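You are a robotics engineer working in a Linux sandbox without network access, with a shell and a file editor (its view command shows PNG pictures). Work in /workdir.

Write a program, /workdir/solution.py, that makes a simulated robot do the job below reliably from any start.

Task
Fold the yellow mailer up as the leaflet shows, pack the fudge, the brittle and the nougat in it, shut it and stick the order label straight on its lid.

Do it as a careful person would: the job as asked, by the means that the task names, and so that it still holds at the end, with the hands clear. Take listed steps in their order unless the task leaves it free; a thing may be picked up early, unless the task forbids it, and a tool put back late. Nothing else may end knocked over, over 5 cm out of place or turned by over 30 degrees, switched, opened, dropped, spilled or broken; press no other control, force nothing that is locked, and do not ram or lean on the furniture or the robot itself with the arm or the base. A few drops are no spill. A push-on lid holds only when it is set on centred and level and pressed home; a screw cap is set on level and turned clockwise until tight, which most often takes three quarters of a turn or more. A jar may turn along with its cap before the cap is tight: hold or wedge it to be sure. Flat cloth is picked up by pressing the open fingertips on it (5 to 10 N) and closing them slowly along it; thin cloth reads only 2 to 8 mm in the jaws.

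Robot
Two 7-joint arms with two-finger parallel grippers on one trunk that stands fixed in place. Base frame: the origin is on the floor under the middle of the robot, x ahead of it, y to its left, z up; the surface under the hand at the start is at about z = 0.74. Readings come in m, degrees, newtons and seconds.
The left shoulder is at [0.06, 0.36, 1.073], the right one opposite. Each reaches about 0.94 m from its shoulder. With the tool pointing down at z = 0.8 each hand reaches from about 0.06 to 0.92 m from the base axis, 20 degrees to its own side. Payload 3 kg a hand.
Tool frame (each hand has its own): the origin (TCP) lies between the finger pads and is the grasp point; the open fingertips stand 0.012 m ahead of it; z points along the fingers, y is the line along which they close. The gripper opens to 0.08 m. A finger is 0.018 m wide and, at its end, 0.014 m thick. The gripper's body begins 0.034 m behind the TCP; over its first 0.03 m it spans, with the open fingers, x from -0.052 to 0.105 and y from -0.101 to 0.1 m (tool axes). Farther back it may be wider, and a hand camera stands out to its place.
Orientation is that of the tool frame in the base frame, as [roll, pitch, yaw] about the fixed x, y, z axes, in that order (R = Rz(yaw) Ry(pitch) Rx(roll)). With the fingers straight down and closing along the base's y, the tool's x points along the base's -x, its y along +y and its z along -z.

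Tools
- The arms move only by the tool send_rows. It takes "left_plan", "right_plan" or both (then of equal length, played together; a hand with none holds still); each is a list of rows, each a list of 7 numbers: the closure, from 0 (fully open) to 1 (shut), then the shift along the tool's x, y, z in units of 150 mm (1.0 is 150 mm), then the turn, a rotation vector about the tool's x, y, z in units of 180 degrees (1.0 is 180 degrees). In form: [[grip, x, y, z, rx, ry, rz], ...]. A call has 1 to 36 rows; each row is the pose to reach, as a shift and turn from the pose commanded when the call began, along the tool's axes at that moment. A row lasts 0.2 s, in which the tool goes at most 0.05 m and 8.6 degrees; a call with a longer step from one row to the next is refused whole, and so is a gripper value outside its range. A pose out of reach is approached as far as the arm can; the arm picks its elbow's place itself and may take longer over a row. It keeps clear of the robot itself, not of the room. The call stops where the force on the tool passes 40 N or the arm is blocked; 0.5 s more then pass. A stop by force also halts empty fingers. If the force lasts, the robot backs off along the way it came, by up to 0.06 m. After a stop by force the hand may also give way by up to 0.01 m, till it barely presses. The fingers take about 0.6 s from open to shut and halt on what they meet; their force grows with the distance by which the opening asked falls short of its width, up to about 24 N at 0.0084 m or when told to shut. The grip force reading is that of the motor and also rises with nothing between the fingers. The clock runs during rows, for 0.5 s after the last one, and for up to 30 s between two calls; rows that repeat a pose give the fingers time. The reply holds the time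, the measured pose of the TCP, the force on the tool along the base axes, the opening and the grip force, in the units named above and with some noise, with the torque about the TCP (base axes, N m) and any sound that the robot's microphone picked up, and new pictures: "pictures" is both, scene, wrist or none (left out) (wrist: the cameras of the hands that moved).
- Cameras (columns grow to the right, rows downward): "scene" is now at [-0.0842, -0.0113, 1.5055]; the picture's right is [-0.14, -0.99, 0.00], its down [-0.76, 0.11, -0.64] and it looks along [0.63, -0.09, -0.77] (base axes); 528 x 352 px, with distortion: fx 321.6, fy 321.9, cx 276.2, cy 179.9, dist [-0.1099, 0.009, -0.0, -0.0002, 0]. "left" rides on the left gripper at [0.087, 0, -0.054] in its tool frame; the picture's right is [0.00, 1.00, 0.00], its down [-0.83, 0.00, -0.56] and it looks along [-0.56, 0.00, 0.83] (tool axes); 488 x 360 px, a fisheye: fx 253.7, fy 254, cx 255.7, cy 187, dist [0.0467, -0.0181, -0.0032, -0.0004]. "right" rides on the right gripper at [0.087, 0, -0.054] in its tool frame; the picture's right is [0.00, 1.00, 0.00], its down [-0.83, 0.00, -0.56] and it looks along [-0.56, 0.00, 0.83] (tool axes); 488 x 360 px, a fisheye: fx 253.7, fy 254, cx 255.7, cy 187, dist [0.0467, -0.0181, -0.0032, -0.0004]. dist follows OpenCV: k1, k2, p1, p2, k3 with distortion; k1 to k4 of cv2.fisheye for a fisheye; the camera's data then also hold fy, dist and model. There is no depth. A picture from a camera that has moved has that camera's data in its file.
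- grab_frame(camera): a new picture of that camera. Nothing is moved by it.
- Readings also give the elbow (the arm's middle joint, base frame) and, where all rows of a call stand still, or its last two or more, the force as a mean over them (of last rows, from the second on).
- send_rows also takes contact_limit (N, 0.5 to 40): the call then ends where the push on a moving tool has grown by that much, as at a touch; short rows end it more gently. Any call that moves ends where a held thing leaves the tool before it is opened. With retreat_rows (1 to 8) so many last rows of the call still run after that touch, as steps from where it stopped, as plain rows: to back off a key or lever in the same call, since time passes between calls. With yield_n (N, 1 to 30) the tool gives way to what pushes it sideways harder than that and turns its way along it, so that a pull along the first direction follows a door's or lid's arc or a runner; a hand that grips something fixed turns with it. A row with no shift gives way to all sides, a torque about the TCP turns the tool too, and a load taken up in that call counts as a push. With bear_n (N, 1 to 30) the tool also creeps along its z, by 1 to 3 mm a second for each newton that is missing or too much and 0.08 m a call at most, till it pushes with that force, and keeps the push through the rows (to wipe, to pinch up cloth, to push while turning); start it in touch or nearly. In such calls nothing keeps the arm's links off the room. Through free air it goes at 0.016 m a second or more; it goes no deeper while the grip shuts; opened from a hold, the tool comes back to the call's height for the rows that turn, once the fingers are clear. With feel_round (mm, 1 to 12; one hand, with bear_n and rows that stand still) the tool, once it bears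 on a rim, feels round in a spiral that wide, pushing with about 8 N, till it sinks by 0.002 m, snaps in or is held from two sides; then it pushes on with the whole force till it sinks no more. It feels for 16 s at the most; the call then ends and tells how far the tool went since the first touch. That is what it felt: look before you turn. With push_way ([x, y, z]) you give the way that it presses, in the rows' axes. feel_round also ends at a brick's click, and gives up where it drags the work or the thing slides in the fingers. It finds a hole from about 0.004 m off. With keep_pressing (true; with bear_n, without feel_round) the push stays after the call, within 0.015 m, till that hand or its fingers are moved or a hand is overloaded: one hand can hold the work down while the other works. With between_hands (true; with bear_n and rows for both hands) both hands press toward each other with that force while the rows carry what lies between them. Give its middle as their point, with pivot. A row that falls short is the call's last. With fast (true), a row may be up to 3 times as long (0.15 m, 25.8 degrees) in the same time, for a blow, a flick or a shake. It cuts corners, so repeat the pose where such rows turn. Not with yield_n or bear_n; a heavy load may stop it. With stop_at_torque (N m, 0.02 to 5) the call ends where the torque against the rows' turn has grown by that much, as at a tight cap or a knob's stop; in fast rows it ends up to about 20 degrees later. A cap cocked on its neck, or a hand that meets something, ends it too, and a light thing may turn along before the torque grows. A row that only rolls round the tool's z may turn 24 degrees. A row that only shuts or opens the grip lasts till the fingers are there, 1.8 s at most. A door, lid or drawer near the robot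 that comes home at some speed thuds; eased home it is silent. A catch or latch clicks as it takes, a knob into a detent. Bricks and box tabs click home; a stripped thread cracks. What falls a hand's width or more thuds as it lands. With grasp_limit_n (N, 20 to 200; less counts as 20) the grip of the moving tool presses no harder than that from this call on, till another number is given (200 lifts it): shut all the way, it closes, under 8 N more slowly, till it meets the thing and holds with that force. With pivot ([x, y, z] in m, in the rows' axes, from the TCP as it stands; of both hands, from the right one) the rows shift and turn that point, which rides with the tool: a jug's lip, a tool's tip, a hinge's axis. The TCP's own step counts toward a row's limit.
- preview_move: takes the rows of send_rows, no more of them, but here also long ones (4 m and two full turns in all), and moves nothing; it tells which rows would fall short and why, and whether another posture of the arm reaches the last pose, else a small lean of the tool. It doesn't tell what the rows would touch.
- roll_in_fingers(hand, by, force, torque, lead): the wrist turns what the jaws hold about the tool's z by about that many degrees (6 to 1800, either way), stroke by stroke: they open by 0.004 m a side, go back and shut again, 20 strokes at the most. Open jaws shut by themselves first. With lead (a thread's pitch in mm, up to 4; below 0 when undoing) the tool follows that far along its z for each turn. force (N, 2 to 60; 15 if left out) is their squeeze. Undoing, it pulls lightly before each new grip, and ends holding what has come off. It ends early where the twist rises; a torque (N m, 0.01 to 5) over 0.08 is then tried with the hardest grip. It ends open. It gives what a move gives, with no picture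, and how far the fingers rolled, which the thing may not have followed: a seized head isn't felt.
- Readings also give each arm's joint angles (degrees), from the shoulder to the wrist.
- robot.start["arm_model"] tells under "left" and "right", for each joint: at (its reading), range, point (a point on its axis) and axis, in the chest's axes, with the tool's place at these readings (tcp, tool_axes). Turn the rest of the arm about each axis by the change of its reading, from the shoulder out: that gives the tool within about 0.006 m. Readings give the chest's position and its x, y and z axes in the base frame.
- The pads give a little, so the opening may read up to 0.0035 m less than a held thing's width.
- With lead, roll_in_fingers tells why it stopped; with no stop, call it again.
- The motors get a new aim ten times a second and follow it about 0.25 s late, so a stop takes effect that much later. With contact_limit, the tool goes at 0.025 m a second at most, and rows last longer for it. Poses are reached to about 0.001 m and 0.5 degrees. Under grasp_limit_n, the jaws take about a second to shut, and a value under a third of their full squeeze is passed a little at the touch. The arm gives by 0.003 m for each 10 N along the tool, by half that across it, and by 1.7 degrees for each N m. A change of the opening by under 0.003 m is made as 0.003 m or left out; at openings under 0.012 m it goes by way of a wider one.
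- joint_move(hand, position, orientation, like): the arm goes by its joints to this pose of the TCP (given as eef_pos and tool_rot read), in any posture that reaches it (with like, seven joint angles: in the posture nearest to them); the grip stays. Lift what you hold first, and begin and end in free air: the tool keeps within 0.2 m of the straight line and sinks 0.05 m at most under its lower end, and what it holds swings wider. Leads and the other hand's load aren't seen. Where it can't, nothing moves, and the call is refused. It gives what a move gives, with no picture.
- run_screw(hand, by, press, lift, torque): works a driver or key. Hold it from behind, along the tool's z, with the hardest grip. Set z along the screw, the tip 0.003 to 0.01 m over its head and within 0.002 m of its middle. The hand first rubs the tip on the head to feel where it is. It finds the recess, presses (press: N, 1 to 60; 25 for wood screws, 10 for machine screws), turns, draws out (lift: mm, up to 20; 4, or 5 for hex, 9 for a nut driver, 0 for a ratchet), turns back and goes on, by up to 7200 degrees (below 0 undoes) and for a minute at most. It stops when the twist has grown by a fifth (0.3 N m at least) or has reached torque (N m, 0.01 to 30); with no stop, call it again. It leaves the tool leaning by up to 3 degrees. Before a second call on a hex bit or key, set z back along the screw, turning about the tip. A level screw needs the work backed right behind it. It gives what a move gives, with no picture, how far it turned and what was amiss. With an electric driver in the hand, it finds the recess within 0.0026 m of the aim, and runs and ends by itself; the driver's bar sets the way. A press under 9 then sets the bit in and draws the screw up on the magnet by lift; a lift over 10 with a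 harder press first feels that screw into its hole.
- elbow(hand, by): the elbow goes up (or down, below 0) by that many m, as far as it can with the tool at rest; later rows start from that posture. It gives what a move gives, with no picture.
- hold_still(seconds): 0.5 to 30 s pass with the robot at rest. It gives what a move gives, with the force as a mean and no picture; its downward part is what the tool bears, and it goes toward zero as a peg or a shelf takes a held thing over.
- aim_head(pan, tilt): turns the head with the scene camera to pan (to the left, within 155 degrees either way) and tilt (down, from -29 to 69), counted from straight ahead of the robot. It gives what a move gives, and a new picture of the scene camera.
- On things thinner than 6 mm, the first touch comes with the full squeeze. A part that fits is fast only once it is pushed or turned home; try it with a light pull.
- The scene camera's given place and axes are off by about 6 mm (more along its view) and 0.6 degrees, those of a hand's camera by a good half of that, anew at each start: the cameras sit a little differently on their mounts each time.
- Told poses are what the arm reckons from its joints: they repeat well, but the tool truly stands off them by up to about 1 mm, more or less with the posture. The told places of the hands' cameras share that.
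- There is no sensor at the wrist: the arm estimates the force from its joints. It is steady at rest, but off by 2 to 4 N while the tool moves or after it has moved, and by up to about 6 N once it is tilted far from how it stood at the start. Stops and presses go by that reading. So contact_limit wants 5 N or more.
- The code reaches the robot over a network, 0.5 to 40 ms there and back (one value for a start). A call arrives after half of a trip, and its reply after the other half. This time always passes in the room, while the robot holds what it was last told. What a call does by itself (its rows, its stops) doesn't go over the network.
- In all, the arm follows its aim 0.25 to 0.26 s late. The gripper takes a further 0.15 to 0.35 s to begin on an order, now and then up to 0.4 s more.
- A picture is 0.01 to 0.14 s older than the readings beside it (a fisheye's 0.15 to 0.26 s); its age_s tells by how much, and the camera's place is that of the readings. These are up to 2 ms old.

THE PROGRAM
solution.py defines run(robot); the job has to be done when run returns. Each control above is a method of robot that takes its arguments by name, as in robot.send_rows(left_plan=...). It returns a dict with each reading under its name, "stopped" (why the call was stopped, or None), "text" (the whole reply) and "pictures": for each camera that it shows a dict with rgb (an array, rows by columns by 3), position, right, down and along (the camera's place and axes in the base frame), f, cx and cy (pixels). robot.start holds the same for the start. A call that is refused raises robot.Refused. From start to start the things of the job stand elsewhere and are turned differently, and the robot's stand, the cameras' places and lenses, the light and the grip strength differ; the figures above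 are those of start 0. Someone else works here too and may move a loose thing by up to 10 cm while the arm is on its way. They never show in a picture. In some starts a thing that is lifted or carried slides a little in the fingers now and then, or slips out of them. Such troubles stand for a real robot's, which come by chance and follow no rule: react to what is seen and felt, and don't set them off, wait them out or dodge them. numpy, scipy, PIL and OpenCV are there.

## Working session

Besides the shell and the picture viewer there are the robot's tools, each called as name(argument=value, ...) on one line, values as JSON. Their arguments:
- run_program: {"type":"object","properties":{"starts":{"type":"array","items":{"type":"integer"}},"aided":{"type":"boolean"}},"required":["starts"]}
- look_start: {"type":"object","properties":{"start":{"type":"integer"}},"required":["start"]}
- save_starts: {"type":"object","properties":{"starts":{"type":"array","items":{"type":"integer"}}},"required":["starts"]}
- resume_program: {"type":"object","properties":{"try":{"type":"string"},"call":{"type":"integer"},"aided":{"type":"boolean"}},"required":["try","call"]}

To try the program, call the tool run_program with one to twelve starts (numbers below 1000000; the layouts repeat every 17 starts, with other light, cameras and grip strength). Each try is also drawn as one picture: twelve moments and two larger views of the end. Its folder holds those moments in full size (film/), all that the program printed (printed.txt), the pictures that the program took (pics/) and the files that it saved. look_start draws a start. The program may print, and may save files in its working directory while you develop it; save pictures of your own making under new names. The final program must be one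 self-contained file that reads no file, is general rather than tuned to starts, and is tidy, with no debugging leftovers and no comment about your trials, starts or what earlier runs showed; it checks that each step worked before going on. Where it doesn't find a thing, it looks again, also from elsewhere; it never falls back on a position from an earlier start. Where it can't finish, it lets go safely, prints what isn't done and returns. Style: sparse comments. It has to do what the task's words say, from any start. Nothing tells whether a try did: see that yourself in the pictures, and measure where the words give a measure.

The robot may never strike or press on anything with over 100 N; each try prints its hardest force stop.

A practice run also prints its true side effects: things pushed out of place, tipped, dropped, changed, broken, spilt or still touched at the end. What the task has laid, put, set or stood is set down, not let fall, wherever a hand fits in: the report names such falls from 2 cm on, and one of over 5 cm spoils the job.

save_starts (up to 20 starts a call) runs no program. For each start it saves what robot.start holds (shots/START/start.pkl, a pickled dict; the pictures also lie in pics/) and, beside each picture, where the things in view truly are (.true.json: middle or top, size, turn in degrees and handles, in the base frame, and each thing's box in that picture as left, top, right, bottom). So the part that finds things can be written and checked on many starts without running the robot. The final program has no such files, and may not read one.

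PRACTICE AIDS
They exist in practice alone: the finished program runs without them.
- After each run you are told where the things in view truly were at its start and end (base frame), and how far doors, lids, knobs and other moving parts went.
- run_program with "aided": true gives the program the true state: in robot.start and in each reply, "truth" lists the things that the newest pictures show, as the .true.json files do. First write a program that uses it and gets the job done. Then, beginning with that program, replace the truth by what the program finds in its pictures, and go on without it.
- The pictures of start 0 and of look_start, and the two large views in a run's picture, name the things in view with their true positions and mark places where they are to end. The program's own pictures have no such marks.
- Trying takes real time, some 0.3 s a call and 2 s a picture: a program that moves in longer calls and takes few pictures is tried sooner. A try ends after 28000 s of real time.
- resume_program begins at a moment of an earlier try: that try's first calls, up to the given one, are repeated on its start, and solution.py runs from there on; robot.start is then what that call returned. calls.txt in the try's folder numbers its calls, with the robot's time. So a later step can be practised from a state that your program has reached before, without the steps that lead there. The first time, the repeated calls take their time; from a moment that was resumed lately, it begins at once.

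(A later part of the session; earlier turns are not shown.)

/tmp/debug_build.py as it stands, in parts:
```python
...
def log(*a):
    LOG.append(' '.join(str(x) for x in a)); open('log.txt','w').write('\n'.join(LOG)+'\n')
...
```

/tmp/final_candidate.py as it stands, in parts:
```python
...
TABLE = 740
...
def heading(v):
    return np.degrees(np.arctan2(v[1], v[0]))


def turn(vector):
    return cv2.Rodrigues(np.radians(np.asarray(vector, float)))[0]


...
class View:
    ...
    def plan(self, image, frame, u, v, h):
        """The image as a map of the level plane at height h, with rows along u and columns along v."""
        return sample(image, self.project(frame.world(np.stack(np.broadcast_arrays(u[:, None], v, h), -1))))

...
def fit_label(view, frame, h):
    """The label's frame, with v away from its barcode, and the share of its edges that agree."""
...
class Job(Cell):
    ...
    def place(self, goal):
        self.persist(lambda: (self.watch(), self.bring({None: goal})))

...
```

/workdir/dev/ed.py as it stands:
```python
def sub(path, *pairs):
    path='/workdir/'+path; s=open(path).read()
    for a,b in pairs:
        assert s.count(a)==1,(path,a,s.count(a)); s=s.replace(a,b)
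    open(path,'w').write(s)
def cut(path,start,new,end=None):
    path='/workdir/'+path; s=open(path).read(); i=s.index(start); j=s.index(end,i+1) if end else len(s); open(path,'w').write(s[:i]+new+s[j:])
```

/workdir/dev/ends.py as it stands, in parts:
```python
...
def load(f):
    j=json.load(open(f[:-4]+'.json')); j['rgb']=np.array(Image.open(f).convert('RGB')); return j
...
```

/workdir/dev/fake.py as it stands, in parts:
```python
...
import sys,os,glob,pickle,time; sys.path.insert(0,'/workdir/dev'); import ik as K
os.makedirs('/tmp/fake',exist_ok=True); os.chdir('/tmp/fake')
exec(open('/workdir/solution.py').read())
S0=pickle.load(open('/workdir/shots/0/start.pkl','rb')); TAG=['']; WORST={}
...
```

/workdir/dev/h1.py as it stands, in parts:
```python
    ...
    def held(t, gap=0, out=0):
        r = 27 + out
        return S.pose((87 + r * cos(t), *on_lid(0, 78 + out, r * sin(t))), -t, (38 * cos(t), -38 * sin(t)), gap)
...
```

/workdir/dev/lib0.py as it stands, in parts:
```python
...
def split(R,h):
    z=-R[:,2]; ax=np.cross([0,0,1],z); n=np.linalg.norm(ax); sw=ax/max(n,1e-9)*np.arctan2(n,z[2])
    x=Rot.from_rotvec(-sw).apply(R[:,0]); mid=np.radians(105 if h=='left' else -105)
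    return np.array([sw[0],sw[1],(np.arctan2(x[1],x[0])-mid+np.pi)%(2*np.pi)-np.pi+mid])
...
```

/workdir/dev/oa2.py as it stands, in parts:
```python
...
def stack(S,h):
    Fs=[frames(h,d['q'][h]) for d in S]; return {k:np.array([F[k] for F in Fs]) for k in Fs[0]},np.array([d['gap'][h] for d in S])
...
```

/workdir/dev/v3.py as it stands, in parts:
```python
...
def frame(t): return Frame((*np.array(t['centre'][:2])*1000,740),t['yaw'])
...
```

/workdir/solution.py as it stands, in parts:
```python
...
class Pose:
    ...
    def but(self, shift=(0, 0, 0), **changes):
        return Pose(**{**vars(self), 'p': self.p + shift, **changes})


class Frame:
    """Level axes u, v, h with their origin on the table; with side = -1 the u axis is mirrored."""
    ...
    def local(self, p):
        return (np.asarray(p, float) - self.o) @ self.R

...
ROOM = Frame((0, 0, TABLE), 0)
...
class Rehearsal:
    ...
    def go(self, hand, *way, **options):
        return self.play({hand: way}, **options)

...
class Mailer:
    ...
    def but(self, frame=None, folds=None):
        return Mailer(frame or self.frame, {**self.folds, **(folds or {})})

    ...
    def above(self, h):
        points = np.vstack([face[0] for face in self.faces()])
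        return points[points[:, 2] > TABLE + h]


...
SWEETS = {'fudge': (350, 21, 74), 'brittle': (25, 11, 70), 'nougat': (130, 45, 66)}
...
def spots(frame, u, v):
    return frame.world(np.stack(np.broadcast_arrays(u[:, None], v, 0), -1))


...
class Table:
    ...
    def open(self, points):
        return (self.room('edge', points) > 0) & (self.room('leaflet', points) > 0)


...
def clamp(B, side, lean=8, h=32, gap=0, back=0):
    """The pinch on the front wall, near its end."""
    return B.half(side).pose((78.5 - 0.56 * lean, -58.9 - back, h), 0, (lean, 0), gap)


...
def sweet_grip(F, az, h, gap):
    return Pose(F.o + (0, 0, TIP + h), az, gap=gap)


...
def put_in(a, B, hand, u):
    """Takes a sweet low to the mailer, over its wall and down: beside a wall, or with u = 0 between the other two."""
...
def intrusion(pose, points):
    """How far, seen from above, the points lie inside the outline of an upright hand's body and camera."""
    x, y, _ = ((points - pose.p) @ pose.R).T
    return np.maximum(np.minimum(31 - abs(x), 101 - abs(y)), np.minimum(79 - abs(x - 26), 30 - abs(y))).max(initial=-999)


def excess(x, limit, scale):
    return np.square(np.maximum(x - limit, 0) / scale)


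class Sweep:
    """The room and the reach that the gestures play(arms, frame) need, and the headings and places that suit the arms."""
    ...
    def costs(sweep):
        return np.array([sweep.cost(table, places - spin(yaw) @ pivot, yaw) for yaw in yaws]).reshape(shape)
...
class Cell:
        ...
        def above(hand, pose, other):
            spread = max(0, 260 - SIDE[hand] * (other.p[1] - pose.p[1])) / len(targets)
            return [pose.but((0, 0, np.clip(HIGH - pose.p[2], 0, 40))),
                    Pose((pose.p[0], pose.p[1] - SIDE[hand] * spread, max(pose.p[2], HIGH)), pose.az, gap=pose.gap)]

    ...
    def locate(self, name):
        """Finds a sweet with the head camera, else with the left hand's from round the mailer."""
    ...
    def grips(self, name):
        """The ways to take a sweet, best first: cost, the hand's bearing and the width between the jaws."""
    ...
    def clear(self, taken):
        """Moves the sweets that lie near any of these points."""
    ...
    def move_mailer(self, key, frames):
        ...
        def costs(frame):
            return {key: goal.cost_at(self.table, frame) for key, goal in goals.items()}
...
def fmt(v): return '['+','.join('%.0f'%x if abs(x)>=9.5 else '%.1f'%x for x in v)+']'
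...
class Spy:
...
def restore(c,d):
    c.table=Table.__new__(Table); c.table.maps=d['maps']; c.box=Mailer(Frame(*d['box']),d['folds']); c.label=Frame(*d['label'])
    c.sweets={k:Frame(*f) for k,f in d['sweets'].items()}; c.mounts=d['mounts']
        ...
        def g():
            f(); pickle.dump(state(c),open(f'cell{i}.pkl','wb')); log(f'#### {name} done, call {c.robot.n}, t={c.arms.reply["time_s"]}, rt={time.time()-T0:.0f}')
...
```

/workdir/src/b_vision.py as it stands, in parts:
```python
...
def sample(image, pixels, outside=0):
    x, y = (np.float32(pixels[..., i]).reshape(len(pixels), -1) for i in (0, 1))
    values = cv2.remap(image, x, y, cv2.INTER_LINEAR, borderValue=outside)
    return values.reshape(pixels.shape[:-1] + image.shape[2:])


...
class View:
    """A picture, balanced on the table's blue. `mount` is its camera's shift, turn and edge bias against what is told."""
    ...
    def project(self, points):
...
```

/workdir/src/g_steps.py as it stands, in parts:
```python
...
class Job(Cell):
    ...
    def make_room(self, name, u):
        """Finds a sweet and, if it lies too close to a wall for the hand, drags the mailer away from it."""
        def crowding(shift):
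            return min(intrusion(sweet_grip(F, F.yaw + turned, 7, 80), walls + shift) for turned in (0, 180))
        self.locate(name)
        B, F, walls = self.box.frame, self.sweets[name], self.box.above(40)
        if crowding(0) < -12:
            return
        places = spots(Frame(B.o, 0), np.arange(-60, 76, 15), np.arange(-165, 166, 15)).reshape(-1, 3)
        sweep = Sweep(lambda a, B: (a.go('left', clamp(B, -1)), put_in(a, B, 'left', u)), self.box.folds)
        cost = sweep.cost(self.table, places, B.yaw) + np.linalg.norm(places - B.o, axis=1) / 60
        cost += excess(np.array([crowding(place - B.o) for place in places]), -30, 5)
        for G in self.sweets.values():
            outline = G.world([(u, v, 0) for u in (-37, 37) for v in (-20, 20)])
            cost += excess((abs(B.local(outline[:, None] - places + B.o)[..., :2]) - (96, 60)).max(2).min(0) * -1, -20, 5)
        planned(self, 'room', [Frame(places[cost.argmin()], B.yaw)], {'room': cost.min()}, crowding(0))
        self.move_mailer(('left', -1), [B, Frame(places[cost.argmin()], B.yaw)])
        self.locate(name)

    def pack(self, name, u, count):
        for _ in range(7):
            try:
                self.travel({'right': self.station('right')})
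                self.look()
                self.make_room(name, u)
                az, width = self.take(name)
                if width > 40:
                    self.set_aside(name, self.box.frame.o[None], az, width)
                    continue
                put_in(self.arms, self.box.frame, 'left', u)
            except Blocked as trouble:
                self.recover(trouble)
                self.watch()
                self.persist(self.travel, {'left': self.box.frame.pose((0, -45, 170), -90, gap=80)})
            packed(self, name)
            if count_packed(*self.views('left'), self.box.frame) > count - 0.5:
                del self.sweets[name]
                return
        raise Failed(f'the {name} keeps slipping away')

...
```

```bash
cd /workdir; cat > /tmp/edit.py <<'EOF'
exec(open('/workdir/dev/ed.py').read())
cut('src/g_steps.py', "        places = spots(Frame(B.o, 0), np.arange(-60, 76, 15)", '''        shifts = spots(ROOM, np.arange(-60, 76, 15), np.arange(-165, 166, 15)).reshape(-1, 3) - ROOM.o
        sweep = Sweep(lambda a, B: (a.go('left', clamp(B, -1)), put_in(a, B, 'left', u)), self.box.folds)
        cost = (sweep.cost(self.table, B.o + shifts, B.yaw) + np.linalg.norm(shifts, axis=1) / 60 +
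                excess(np.array([crowding(shift) for shift in shifts]), -30, 5) +
                sum(excess(-np.max(abs(B.local(G.o - shifts)[:, :2]) - (96, 60), 1), -55, 8) for G in self.sweets.values()))
        planned(self, 'room', [Frame(B.o + shifts[cost.argmin()], B.yaw)], {'room': cost.min()}, crowding(0))
        self.move_mailer(('left', -1), [B, Frame(B.o + shifts[cost.argmin()], B.yaw)])
        self.locate(name)

''', "    def pack(self")
EOF
python /tmp/edit.py; ./mk; cat > dev/mr.py <<'EOF'
import sys,glob,pickle,os
os.makedirs('/tmp/fake',exist_ok=True); os.chdir('/tmp/fake')
exec(open('/workdir/solution.py').read())
def job(f):
    c=Job.__new__(Job); restore(c,pickle.load(open(f,'rb'))); c.locate=lambda n:None; c.moves=[]
    c.move_mailer=lambda k,fr:(c.moves.append(fr[-1].o-fr[0].o),setattr(c,'box',c.box.but(fr[-1]))); return c
P=[]
def planned(c,h,fr,costs,now): P.append((costs['room'],now))
files=sorted(glob.glob('/workdir/runs/07[34]_*/cell3.pkl'))
for f in files:
    c=job(f); s=''
    for n,u in zip(SWEETS,(43,-43,0)):
        if n in c.sweets:
            F=c.sweets[n]; w=c.box.above(40); cr=min(intrusion(sweet_grip(F,F.yaw+t,7,80),w) for t in (0,180)); g=c.grips(n)[0]
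            s+=f' {n[0]} {cr:.0f} cost {g[0]:.1f} w{g[2]}'
    print(f.split('/')[-2],fmt(c.box.frame.o[:2]),s)
print()
for f in files[::3]:
    out=''
    for (u,v,yaw) in ((-140,0,90),(-175,-10,90),(-140,0,0),(-150,-20,45),(-215,0,90),(0,-100,0),(140,0,90),(-125,70,90)):
        c=job(f); c.sweets['brittle']=c.box.frame.sub(u,v,yaw); P.clear(); t=time.time(); c.make_room('brittle',-43); g=c.grips('brittle')[0]
        out+=f'\n   {u,v,yaw}: '+(f'{fmt(c.moves[0][:2])} cost {P[0][0]:.1f} crowd {P[0][1]:.0f}' if c.moves else 'stay')+f' grip {g[0]:.1f} w{g[2]} {time.time()-t:.1f}s'
    print(f.split('/')[-2],out)
EOF
python dev/mr.py
```

```text
073_start17 [552,26]  f -194 cost 0.1 w40 b -143 cost 0.1 w40 n -212 cost 0.2 w40
073_start19 [554,-20]  f -228 cost 0.2 w40 b -176 cost 0.2 w40 n -279 cost 0.3 w40
073_start20 [552,39]  f -208 cost 0.1 w40 b -175 cost 0.3 w40 n -164 cost 0.1 w40
073_start23 [542,11]  f -167 cost 0.1 w40 b -174 cost 0.0 w40 n -268 cost 0.1 w40
073_start27 [545,-10]  f -217 cost 0.2 w40 b -111 cost 0.0 w40 n -342 cost 0.1 w40
073_start77 [557,28]  f -261 cost 0.1 w40 b -247 cost 0.1 w40 n -344 cost 0.2 w40
074_start18 [556,28]  f -257 cost 0.3 w40 b -363 cost 0.3 w40 n -180 cost 0.7 w40
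074_start25 [538,93]  f -177 cost 0.0 w40 b -114 cost 0.0 w40 n -152 cost 0.0 w40
074_start30 [535,-30]  f -199 cost 2.9 w40 b -304 cost 0.2 w40 n -245 cost 0.0 w40
074_start32 [539,32]  f -147 cost 0.2 w40 b -135 cost 0.2 w40 n -201 cost 0.1 w40
074_start33 [551,43]  f -205 cost 0.2 w40 b -234 cost 0.1 w40 n -198 cost 0.0 w40
074_start38 [544,41]  f -158 cost 0.1 w40 b -59 cost 0.2 w40 n -226 cost 0.1 w40
074_start39 [556,37]  f -234 cost 0.1 w40 b -200 cost 0.1 w40 n -193 cost 0.0 w40
074_start41 [564,-34]  f -252 cost 0.3 w40 b -256 cost 0.1 w40 n -219 cost 0.2 w40
074_start44 [567,2.4]  f -210 cost 0.2 w40 b -229 cost 0.0 w40 n -320 cost 0.1 w40
074_start45 [541,25]  f -231 cost 0.2 w40 b -122 cost 6.1 w70 n -102 cost 0.2 w40
074_start46 [557,0.1]  f -113 cost 0.2 w40 b -162 cost 0.2 w40 n -224 cost 0.0 w40
074_start48 [566,12]  f -253 cost 0.1 w40 b -163 cost 0.1 w40 n -332 cost 0.3 w40

073_start17 
   (-140, 0, 90): [15,-90] cost 1.6 crowd 31 grip 0.2 w40 0.1s
   (-175, -10, 90): [0.0,-60] cost 1.0 crowd 26 grip 0.2 w40 0.1s
   (-140, 0, 0): [0.0,-60] cost 1.0 crowd 26 grip 0.1 w40 0.1s
   (-150, -20, 45): [30,-60] cost 1.1 crowd 24 grip 0.1 w40 0.1s
   (-215, 0, 90): stay grip 5.5 w40 0.0s
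   (0, -100, 0): [15,165] cost 2.8 crowd 31 grip 0.0 w40 0.1s
   (140, 0, 90): [0.0,90] cost 1.6 crowd 31 grip 0.3 w40 0.1s
   (-125, 70, 90): [-60,-90] cost 1.8 crowd 31 grip 0.2 w40 0.1s
073_start23 
   (-140, 0, 90): [0.0,-90] cost 1.6 crowd 31 grip 0.2 w40 0.1s
   (-175, -10, 90): [0.0,-60] cost 1.0 crowd 26 grip 0.2 w40 0.1s
   (-140, 0, 0): [0.0,-60] cost 1.0 crowd 26 grip 0.1 w40 0.1s
   (-150, -20, 45): [15,-60] cost 1.0 crowd 24 grip 0.1 w40 0.1s
   (-215, 0, 90): stay grip 5.4 w40 0.0s
   (0, -100, 0): [15,-165] cost 2.8 crowd 31 grip 0.0 w40 0.1s
   (140, 0, 90): [30,90] cost 1.6 crowd 31 grip 0.3 w40 0.1s
   (-125, 70, 90): [0.0,-150] cost 2.5 crowd 31 grip 0.2 w40 0.1s
074_start18 
   (-140, 0, 90): [15,-90] cost 1.5 crowd 31 grip 0.2 w40 0.1s
   (-175, -10, 90): [0.0,-60] cost 1.0 crowd 26 grip 0.2 w40 0.1s
   (-140, 0, 0): [0.0,-60] cost 1.0 crowd 26 grip 0.1 w40 0.1s
   (-150, -20, 45): [30,-60] cost 1.1 crowd 24 grip 0.1 w40 0.1s
   (-215, 0, 90): stay grip 5.3 w40 0.0s
   (0, -100, 0): [30,-165] cost 2.8 crowd 31 grip 0.0 w40 0.1s
   (140, 0, 90): [0.0,105] cost 1.8 crowd 31 grip 0.3 w40 0.1s
   (-125, 70, 90): [-60,-90] cost 1.9 crowd 31 grip 0.2 w40 0.1s
074_start32 
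   (-140, 0, 90): [15,-90] cost 1.5 crowd 31 grip 0.2 w40 0.1s
   (-175, -10, 90): [0.0,-60] cost 1.0 crowd 26 grip 0.2 w40 0.1s
   (-140, 0, 0): [0.0,-60] cost 1.0 crowd 26 grip 0.1 w40 0.1s
   (-150, -20, 45): [30,-60] cost 1.1 crowd 24 grip 0.1 w40 0.1s
   (-215, 0, 90): stay grip 5.1 w40 0.0s
   (0, -100, 0): [15,165] cost 2.8 crowd 31 grip 0.0 w40 0.0s
   (140, 0, 90): [0.0,90] cost 1.7 crowd 31 grip 0.3 w40 0.0s
   (-125, 70, 90): [-60,-90] cost 1.8 crowd 31 grip 0.2 w40 0.0s
074_start39 
   (-140, 0, 90): [15,-90] cost 1.5 crowd 31 grip 0.2 w40 0.0s
   (-175, -10, 90): [0.0,-60] cost 1.0 crowd 26 grip 0.2 w40 0.0s
   (-140, 0, 0): [15,-60] cost 1.0 crowd 26 grip 0.1 w40 0.0s
   (-150, -20, 45): [30,-60] cost 1.1 crowd 24 grip 0.1 w40 0.0s
   (-215, 0, 90): stay grip 5.5 w40 0.0s
   (0, -100, 0): [15,165] cost 2.8 crowd 31 grip 0.0 w40 0.0s
   (140, 0, 90): [0.0,105] cost 1.8 crowd 31 grip 0.3 w40 0.1s
   (-125, 70, 90): [-60,-75] cost 1.8 crowd 31 grip 0.2 w40 0.1s
074_start45 
   (-140, 0, 90): [0.0,-90] cost 1.5 crowd 31 grip 0.2 w40 0.1s
   (-175, -10, 90): [0.0,-60] cost 1.0 crowd 25 grip 0.2 w40 0.1s
   (-140, 0, 0): [0.0,-60] cost 1.0 crowd 26 grip 0.1 w40 0.1s
   (-150, -20, 45): [15,-60] cost 1.0 crowd 24 grip 0.1 w40 0.1s
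   (-215, 0, 90): stay grip 4.7 w40 0.0s
   (0, -100, 0): [30,-165] cost 2.8 crowd 31 grip 0.0 w40 0.0s
   (140, 0, 90): [0.0,90] cost 1.6 crowd 31 grip 0.3 w40 0.0s
   (-125, 70, 90): [75,-105] cost 2.2 crowd 31 grip 0.2 w40 0.0s
```

```bash
cd /workdir; cat dev/ends.py; cat dev/sh.py; ls runs/075_start105/pics | grep png | tail -22; tail -45 runs/075_start105/calls.txt | cut -c1-150
```

```text
import sys,glob,json
from PIL import Image, ImageDraw
exec(open('/tmp/final_candidate.py').read())
run=sys.argv[1]; tiles=[]
def load(f):
    j=json.load(open(f[:-4]+'.json')); j['rgb']=np.array(Image.open(f).convert('RGB')); return j
for d in sorted(glob.glob(f'runs/{run}_start*')):
    if 'Not done' in open(d+'/printed.txt').read(): continue
    R=sorted(glob.glob(d+'/pics/*_right.png'),key=lambda f:int(f.split('/')[-1].split('_')[0]))
    p=load(R[-2]); v=View(p,np.zeros(7)); yaw=heading(-np.array(p['right']))
    cam=Frame((*v.place[:2],TABLE),yaw).sub(0,47)
    L,share=fit_label(v,cam,60)
    u,w=np.arange(-140,100,.5),np.arange(-85,85,.5)
    top=v.plan(np.float32(p['rgb']),L,u,w,60); Y=v.plan(v.yellow,L,u,w,60)>.5; Bl=v.plan(v.blue,L,u,w,60)>.5
    # the lid's back edge, where yellow meets the table
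    pts=[(u[i],w[np.flatnonzero(Y[i]).max()]) for i in range(len(u)) if -95<u[i]<50 and Y[i].any() and Bl[i,min(np.flatnonzero(Y[i]).max()+10,len(w)-1)]]
    pts=np.array(pts); k=np.polyfit(*pts.T,1) if len(pts)>30 else (np.nan,np.nan)
    print(d[5:],'share %.2f'%share,'skew %.1f deg'%np.degrees(np.arctan(k[0])),'back edge at v=%.1f'%k[1],len(pts))
    im=Image.fromarray(np.uint8(top).transpose(1,0,2)[::-1]); ImageDraw.Draw(im).text((4,4),d[5:],fill='white'); tiles.append(im)
W,H=tiles[0].size; o=Image.new('RGB',(W*4,H*-(-len(tiles)//4)))
for k,t in enumerate(tiles): o.paste(t,(k%4*W,k//4*H))
o.save('v/a.png')
import sys,glob
from PIL import Image
d=sorted(glob.glob('/workdir/runs/'+sys.argv[1]))[-1]; cols=int(sys.argv[2]); F=[glob.glob(d+'/pics/'+n+'*.png')[0] for n in sys.argv[3:]]
I=[Image.open(f).convert('RGB') for f in F]; w,h=max(i.size[0] for i in I),max(i.size[1] for i in I)
o=Image.new('RGB',(w*cols,h*-(-len(I)//cols)))
for k,i in enumerate(I): o.paste(i,(k%cols*w,k//cols*h))
o.save('/workdir/v/a.png')
599_scene.png
600_left.png
601_right.png
604_scene.png
605_left.png
606_right.png
608_scene.png
613_right.png
618_scene.png
619_right.png
626_scene.png
627_left.png
628_right.png
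636_scene.png
637_right.png
638_left.png
653_scene.png
654_left.png
655_right.png
660_right.png
663_scene.png
664_right.png
614 911.0 s send_rows
615 913.1 s send_rows
616 914.0 s send_rows
617 915.0 s hold_still
618 915.0 s grab_frame
619 915.0 s grab_frame
620 915.1 s grab_frame
621 917.5 s send_rows
622 918.4 s joint_move
623 919.7 s send_rows
624 920.7 s hold_still
625 920.7 s grab_frame
626 922.2 s send_rows
627 923.2 s hold_still
628 923.2 s grab_frame
629 923.3 s grab_frame
630 924.3 s send_rows
631 925.8 s send_rows
632 927.9 s send_rows
633 928.8 s send_rows
634 930.9 s send_rows
635 932.0 s send_rows
636 934.1 s send_rows
637 935.1 s send_rows
638 937.2 s send_rows
639 938.3 s send_rows
640 940.4 s send_rows
641 941.3 s send_rows
642 943.5 s send_rows
643 944.6 s send_rows
644 946.7 s send_rows
645 947.6 s send_rows
646 949.7 s send_rows
647 950.8 s send_rows
648 953.0 s send_rows
649 954.0 s send_rows
650 957.7 s send_rows
651 958.6 s send_rows
652 959.6 s send_rows
653 960.5 s send_rows
654 962.5 s joint_move
655 963.4 s send_rows
656 964.9 s send_rows
657 967.8 s joint_move
658 970.9 s send_rows
```

```bash
cd /workdir; cat > dev/held.py <<'EOF'
import sys,glob,json
from PIL import Image, ImageDraw
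def pics(d): return sorted(glob.glob(d+'/pics/*.png'),key=lambda f:int(f.split('/')[-1].split('_')[0]))
tiles=[]
for s in sys.argv[1:]:
    d=f'runs/075_start{s}'; P=pics(d)
    i=[k for k in range(len(P)-2) if P[k].endswith('scene.png') and P[k+1].endswith('right.png') and P[k+2].endswith('left.png')][-1]
    for f in (P[i-1],P[i+1],P[i+2]):
        im=Image.open(f).convert('RGB'); ImageDraw.Draw(im).text((4,4),s+' '+f.split('/')[-1],fill='red'); tiles.append(im)
o=Image.new('RGB',(488*3,360*(len(tiles)//3)))
for k,t in enumerate(tiles): o.paste(t,(k%3*488,k//3*360))
o.save('v/a.png')
EOF
python dev/held.py 103 102 105
```

```text
(no output)
```

View /workdir/v/a.png

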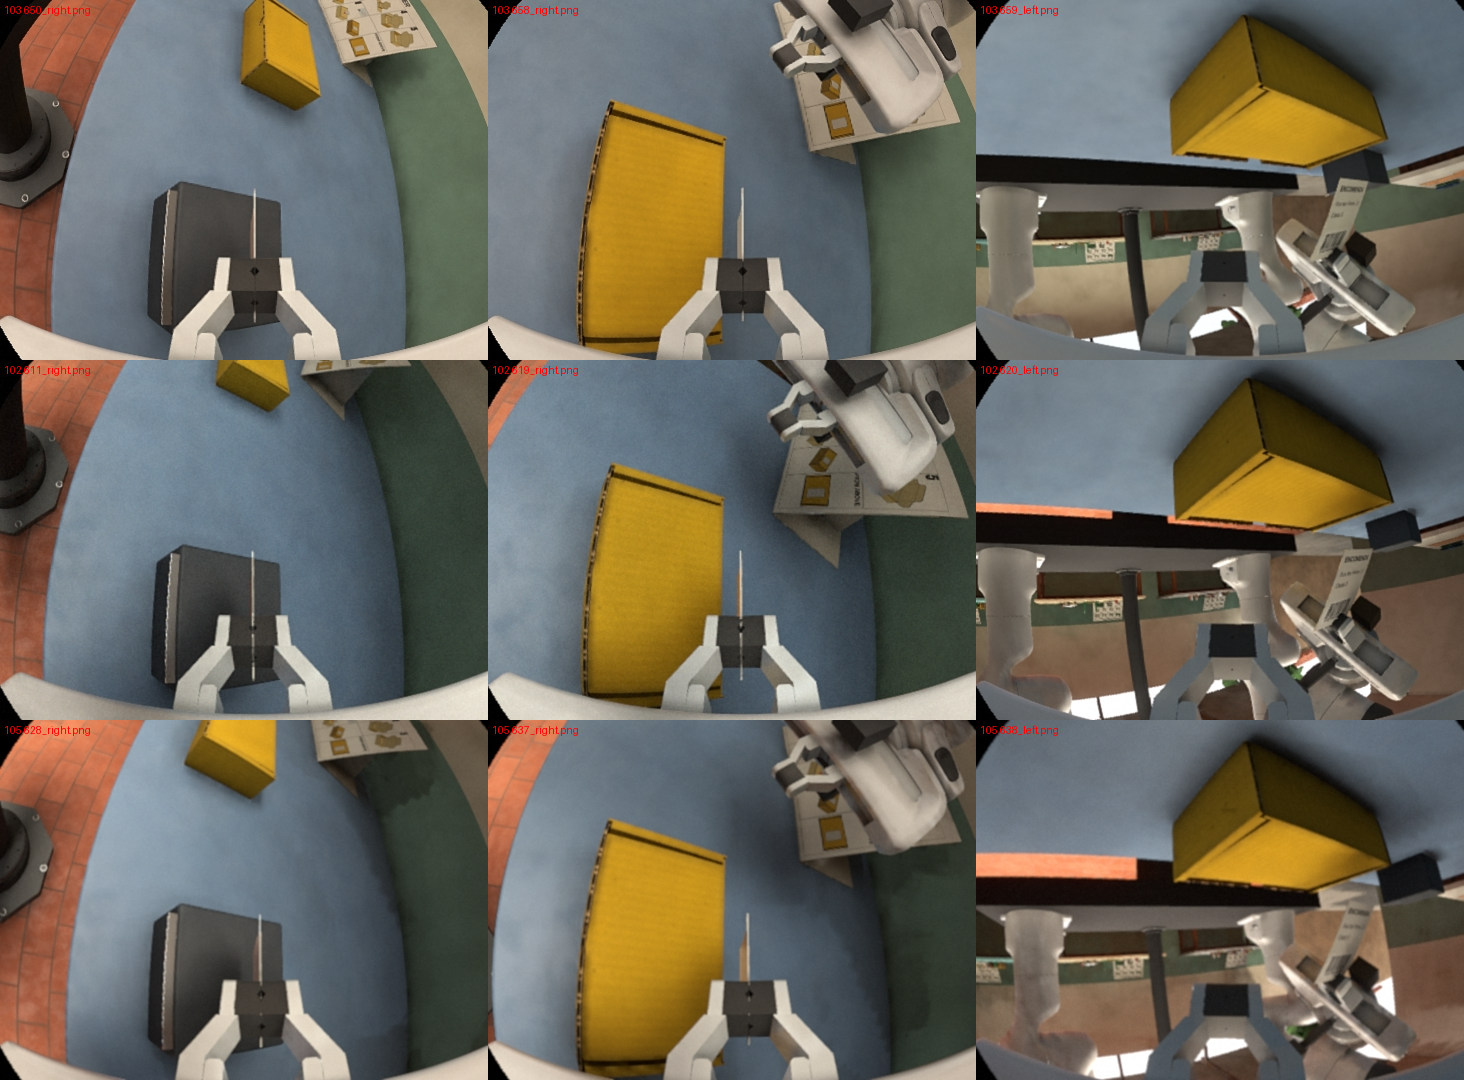

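```bash
cd /workdir; grep -n "^def fit(" -A48 src/b_vision.py; cat > dev/held2.py <<'EOF'
import sys,glob,json
from PIL import Image, ImageDraw
exec(open('/tmp/final_candidate.py').read())
def pics(d): return sorted(glob.glob(d+'/pics/*.png'),key=lambda f:int(f.split('/')[-1].split('_')[0]))
def load(f):
    j=json.load(open(f[:-4]+'.json')); j['rgb']=np.array(Image.open(f).convert('RGB')); return j
tiles=[]
for s in (101,102,103,104,105,106,107,108,109,110):
    d=f'runs/075_start{s}'; P=pics(d)
    i=[k for k in range(len(P)-2) if P[k].endswith('scene.png') and P[k+1].endswith('right.png') and P[k+2].endswith('left.png')][-1]
    S,Rr,L=[View(load(P[i+k]),np.zeros(7)) for k in range(3)]
    A=np.array([[0,1,0],[-.83,0,-.56],[-.56,0,.83]]).T; A=A/np.linalg.norm(A,axis=0)
    R=Rr.axes@np.linalg.inv(A); p=Rr.place-R@(87,0,-54)
    Rl=R@turn((0,-52,0))
    x,z=np.arange(-60,50,.4),np.arange(-25,100,.4)
    G=p+np.stack(np.broadcast_arrays(x[:,None],0,z),-1)@Rl.T
    for V in (S,L):
        im=Image.fromarray(np.uint8(np.clip(sample(np.float32(V.picture['rgb']),V.project(G)),0,255)).transpose(1,0,2)); ImageDraw.Draw(im).text((4,4),str(s),fill='red'); tiles.append(im)
W,H=tiles[0].size; o=Image.new('RGB',(W*5,H*4))
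for k,t in enumerate(tiles): o.paste(t,((k//2)%5*W,((k//10)*2+k%2)*H))
o.save('v/a.png')
EOF
python dev/held2.py; python dev/ends.py 075; python dev/held2.py
```

```text
151:def fit(views, faces, start, spread, thickness, images, reaches=(10, 6, 4, 3, 3)):
152-    """Fits the outline faces(x) to the edges in the views. Returns x, its errors and the share of edges that agree."""
153-    x = np.array(start, float)
154-    for reach in reaches:
155-        now = faces(x)
156-        found = [view.edges(now, thickness, reach, *images(view)) for view in views]
157-
158-        def misses(y):
159-            shape = faces(y)
160-            return [((view.project(view.lit(shape, thickness)[k]) - at) * across).sum(1) + view.mount[6]
161-                    for view, (k, at, across, _) in zip(views, found)]
162-        miss = np.concatenate(misses(x))
163-        J = np.array([(np.concatenate(misses(x + d)) - miss) / 0.01 for d in 0.01 * np.eye(len(x))]).T
164-        step, prior = np.zeros(len(x)), 1 / np.square(spread)
165-        for scale in np.geomspace(reach, reach / 5, 6):
166-            weights = 0.5 / (1 + np.square((miss + J @ step) / scale))
167-            H = J.T * weights @ J + np.diag(prior)
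168-            step = -np.linalg.solve(H, J.T @ (weights * miss) + prior * (x - start))
169-        x += step
170-    near = sum((due[k] & (abs(m) < 1.5)).sum() for m, (k, _, _, due) in zip(misses(x), found))
171-    return x, np.sqrt(np.diag(np.linalg.inv(H))), near / max(sum(f[3].sum() for f in found), 40)
172-
173-
174-def card_images(view):
175-    return view.yellowness, view.yellow, view.blue
176-
177-
178-def slide(views, box, reach, swing):
179-    """The nearby place at which the mailer covers the most yellow and the least table."""
180-    for step, by in ((15, 6), (5, 2), (2, 1)):
181-        faces = box.faces()
182-        points = np.vstack([np.vstack([0.9 * p[::3] + 0.1 * p.mean(0), 0.5 * (p[::8] + p.mean(0))]) for p, _, _ in faces])
183-        middle = points.mean(0) * (1, 1, 0)
184-        line = np.arange(-(reach // step), reach // step + 1) * step
185-        shifts = np.array([(x, y, 0) for x in line for y in line])
186-        angles = np.arange(-(swing // by), swing // by + 1) * by
187-        scores = np.array([sum(sample(view.yellow - view.blue, view.project(
188-            (points - middle) @ spin(a).T + middle + shifts[:, None])).sum(1) for view in views) for a in angles])
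189-        i, j = np.unravel_index(np.argmax(scores - 0.01 * (abs(angles)[:, None] + abs(shifts).sum(1))), scores.shape)
190-        box = box.but(Frame(spin(angles[i]) @ (box.frame.o - middle) + middle + shifts[j], box.frame.yaw + angles[i]))
191-        reach, swing = step, by
192-    return box
193-
194-
195-def refine(views, box, loose):
196-    """The mailer fitted to the views with the creases in `loose` free, and the share of its edges that agree."""
197-    def shaped(x):
198-        return box.but(Frame((*x[:2], TABLE), x[2]), dict(zip(loose, x[3:])))
199-    start = [*box.frame.o[:2], box.frame.yaw, *(box.folds[name] for name in loose)]
075_start101 share 0.55 skew -0.4 deg back edge at v=58.2 289
075_start102 share 0.48 skew -2.5 deg back edge at v=52.8 289
075_start103 share 0.99 skew 0.4 deg back edge at v=53.7 289
075_start104 share 0.99 skew 0.6 deg back edge at v=57.7 289
075_start105 share 0.74 skew 3.2 deg back edge at v=51.7 289
075_start106 share 0.50 skew 1.2 deg back edge at v=59.0 289
075_start107 share 0.99 skew 0.5 deg back edge at v=57.1 289
075_start108 share 0.64 skew -0.6 deg back edge at v=58.5 289
075_start109 share 0.79 skew -0.1 deg back edge at v=56.5 289
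075_start110 share 0.53 skew 0.6 deg back edge at v=62.1 289
```

View /workdir/v/a.png

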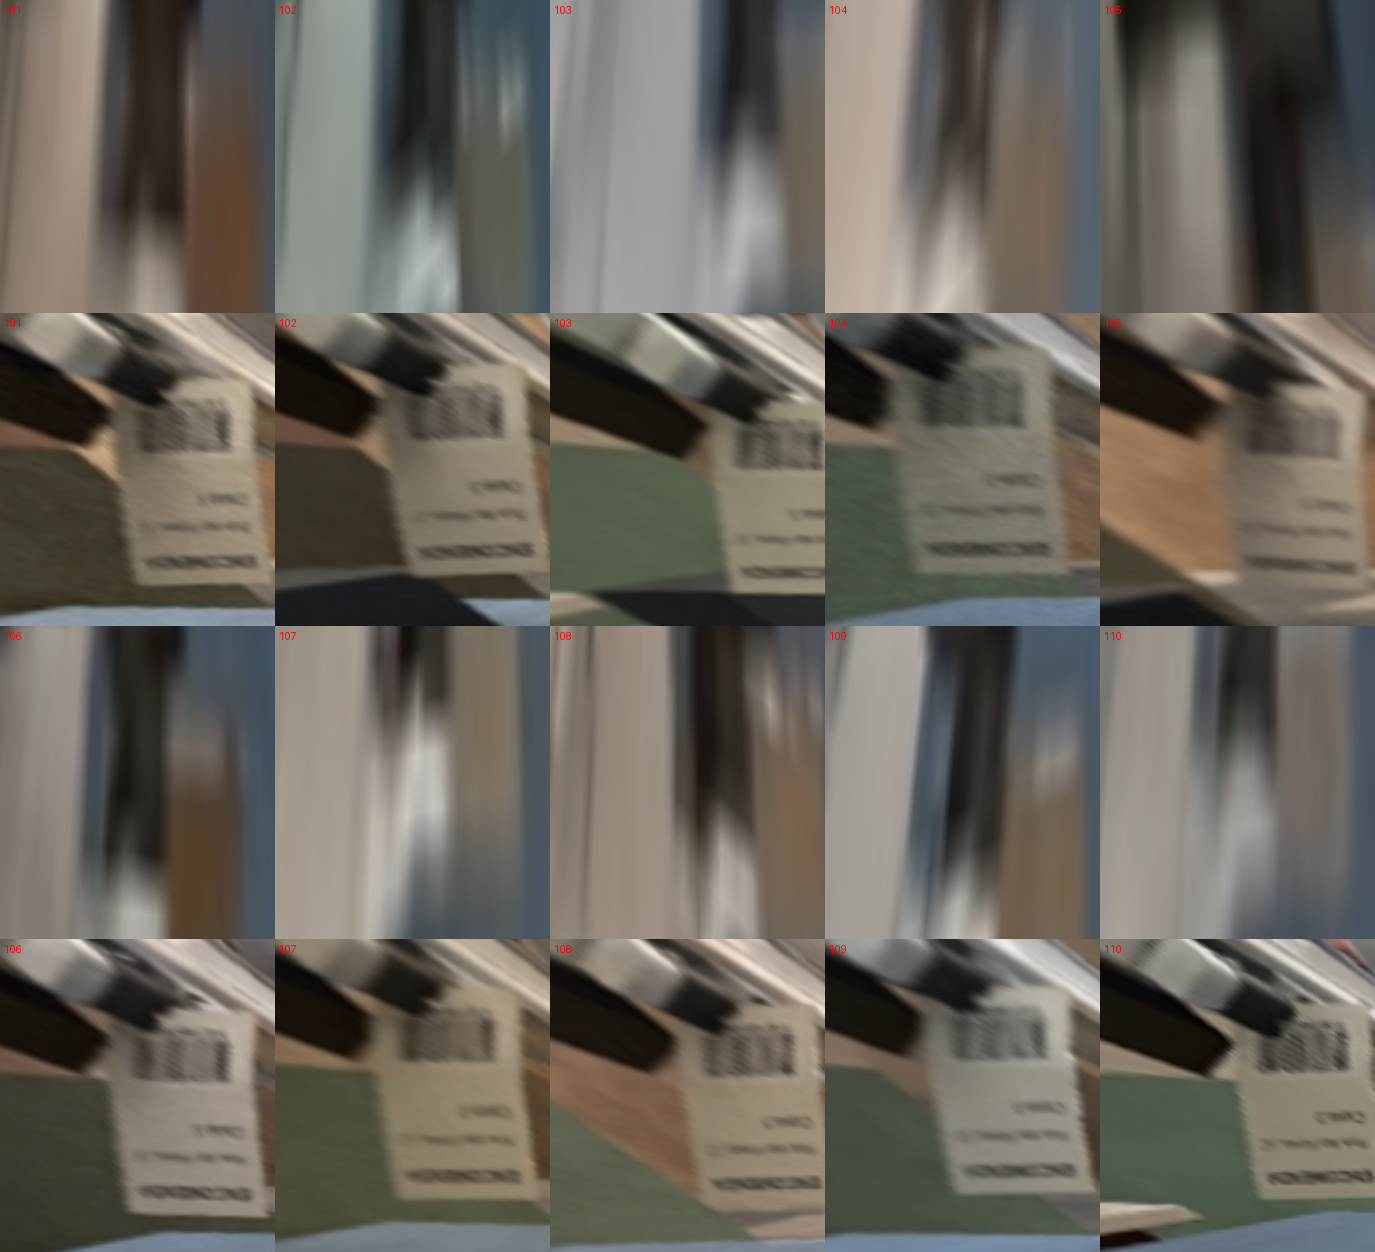

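```bash
cd /workdir; cat > dev/held3.py <<'EOF'
import sys,glob,json,pickle
from PIL import Image, ImageDraw
exec(open('/tmp/final_candidate.py').read())
def pics(d): return sorted(glob.glob(d+'/pics/*.png'),key=lambda f:int(f.split('/')[-1].split('_')[0]))
def load(f):
    j=json.load(open(f[:-4]+'.json')); j['rgb']=np.array(Image.open(f).convert('RGB')); return j
SK={101:-.4,102:-2.5,103:.4,104:.6,105:3.2,106:1.2,107:.5,108:-.6,109:-.1,110:.6}
D=[]
for d in sorted(glob.glob('runs/07[345]_start*')):
    P=pics(d); s=int(d.split('start')[1])
    if '075' in d: sk=SK.get(s)
    else:
        m=re.findall(r'label#\d+ share=\S+ (\[.*?\]) (\[.*?\])',open(d+'/log.txt').read()); sk=eval(m[-1][1])[2] if len(m)>1 and 'stick the label on done' in open(d+'/log.txt').read() else None
    if sk is None: continue
    I=[k for k in range(len(P)-2) if P[k].endswith('scene.png') and P[k+1].endswith('right.png') and P[k+2].endswith('left.png')]
    if not I: continue
    i=I[-1]; Rr,L=load(P[i+1]),load(P[i+2]); V=View(Rr,np.zeros(7))
    A=np.array([[0,1,0],[-.83,0,-.56],[-.56,0,.83]]).T; A=A/np.linalg.norm(A,axis=0)
    R=V.axes@np.linalg.inv(A); p=V.place-R@(87,0,-54)
    D.append((d[5:],sk,p,R,L)); print(d,sk,P[i+2].split('/')[-1],np.round(p))
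pickle.dump(D,open('/tmp/held.pkl','wb'))
EOF
python dev/held3.py; grep -h "label#" runs/074_start18/log.txt runs/074_start25/log.txt
```

```text
runs/073_start17 -2.0 664_left.png [546. -14. 914.]
runs/073_start19 0.4 650_left.png [547. -59. 915.]
runs/073_start20 0.9 662_left.png [549.   2. 914.]
runs/073_start23 0.6 619_left.png [539. -29. 914.]
runs/073_start27 0.8 696_left.png [542. -49. 913.]
runs/073_start77 -0.3 673_left.png [550.  -8. 914.]
runs/074_start18 -1.1 703_left.png [555. -12. 914.]
runs/074_start25 -1.9 658_left.png [534.  54. 915.]
runs/074_start30 -0.2 796_left.png [534. -69. 915.]
runs/074_start32 -0.0 673_left.png [535. -11. 914.]
runs/074_start33 1.0 727_left.png [553.   3. 914.]
runs/074_start39 0.3 693_left.png [553.  -0. 914.]
runs/074_start41 0.9 618_left.png [561. -74. 914.]
runs/074_start44 -0.6 716_left.png [561. -38. 914.]
runs/074_start45 -0.2 646_left.png [539. -14. 914.]
runs/074_start46 -0.2 597_left.png [554. -39. 914.]
runs/074_start48 0.9 708_left.png [552. -25. 915.]
runs/075_start101 -0.4 678_left.png [538.   5. 914.]
runs/075_start102 -2.5 620_left.png [566. -15. 914.]
runs/075_start103 0.4 659_left.png [558. -16. 914.]
runs/075_start104 0.6 691_left.png [540. -75. 914.]
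runs/075_start105 3.2 638_left.png [549.  -1. 914.]
runs/075_start106 1.2 630_left.png [545.  15. 914.]
runs/075_start107 0.5 672_left.png [548.   7. 914.]
runs/075_start108 -0.6 635_left.png [547.  -4. 914.]
runs/075_start109 -0.1 675_left.png [563. -70. 914.]
runs/075_start110 0.6 663_left.png [528.  57. 914.]
label#50 share=0.95 [0.1,0.7,0.4] [360,-156,-1.0]
label#55 share=0.79 [0.2,1.6,-0.2] [25,5.0,-1.1]
label#48 share=0.95 [0.4,1.4,-0.1] [326,82,-24]
label#53 share=0.84 [0.4,0.7,-0.3] [24,0.7,-1.9]
```

```bash
cd /workdir; cat > dev/held4.py <<'EOF'
import sys,glob,json,pickle
from PIL import Image, ImageDraw
exec(open('/tmp/final_candidate.py').read())
def load(f):
    j=json.load(open(f[:-4]+'.json')); j['rgb']=np.array(Image.open(f).convert('RGB')); return j
tiles=[]
for d in ('runs/075_start103','runs/075_start104','runs/075_start107'):
    R=sorted(glob.glob(d+'/pics/*_right.png'),key=lambda f:int(f.split('/')[-1].split('_')[0]))
    p=load(R[-2]); v=View(p,np.zeros(7)); yaw=heading(-np.array(p['right']))
    L,share=fit_label(v,Frame((*v.place[:2],TABLE),yaw).sub(0,47),60)
    u,w=np.arange(-35,35,.2),np.arange(-45,45,.2)
    im=Image.fromarray(np.uint8(v.plan(np.float32(p['rgb']),L,u,w,60)).transpose(1,0,2)[::-1]); dr=ImageDraw.Draw(im)
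    for k in range(-40,41,10): dr.text((0,(45-k)*5-5),str(k),fill='red'); dr.line([(15,(45-k)*5),(30,(45-k)*5)],fill='red')
    for k in range(-30,31,10): dr.text(((35+k)*5-5,0),str(k),fill='red'); dr.line([((35+k)*5,12),((35+k)*5,22)],fill='red')
    tiles.append(im)
W,H=tiles[0].size; o=Image.new('RGB',(W*3,H))
for k,t in enumerate(tiles): o.paste(t,(k*W,0))
o.save('v/a.png')
EOF
python dev/held4.py
```

```text
(no output)
```

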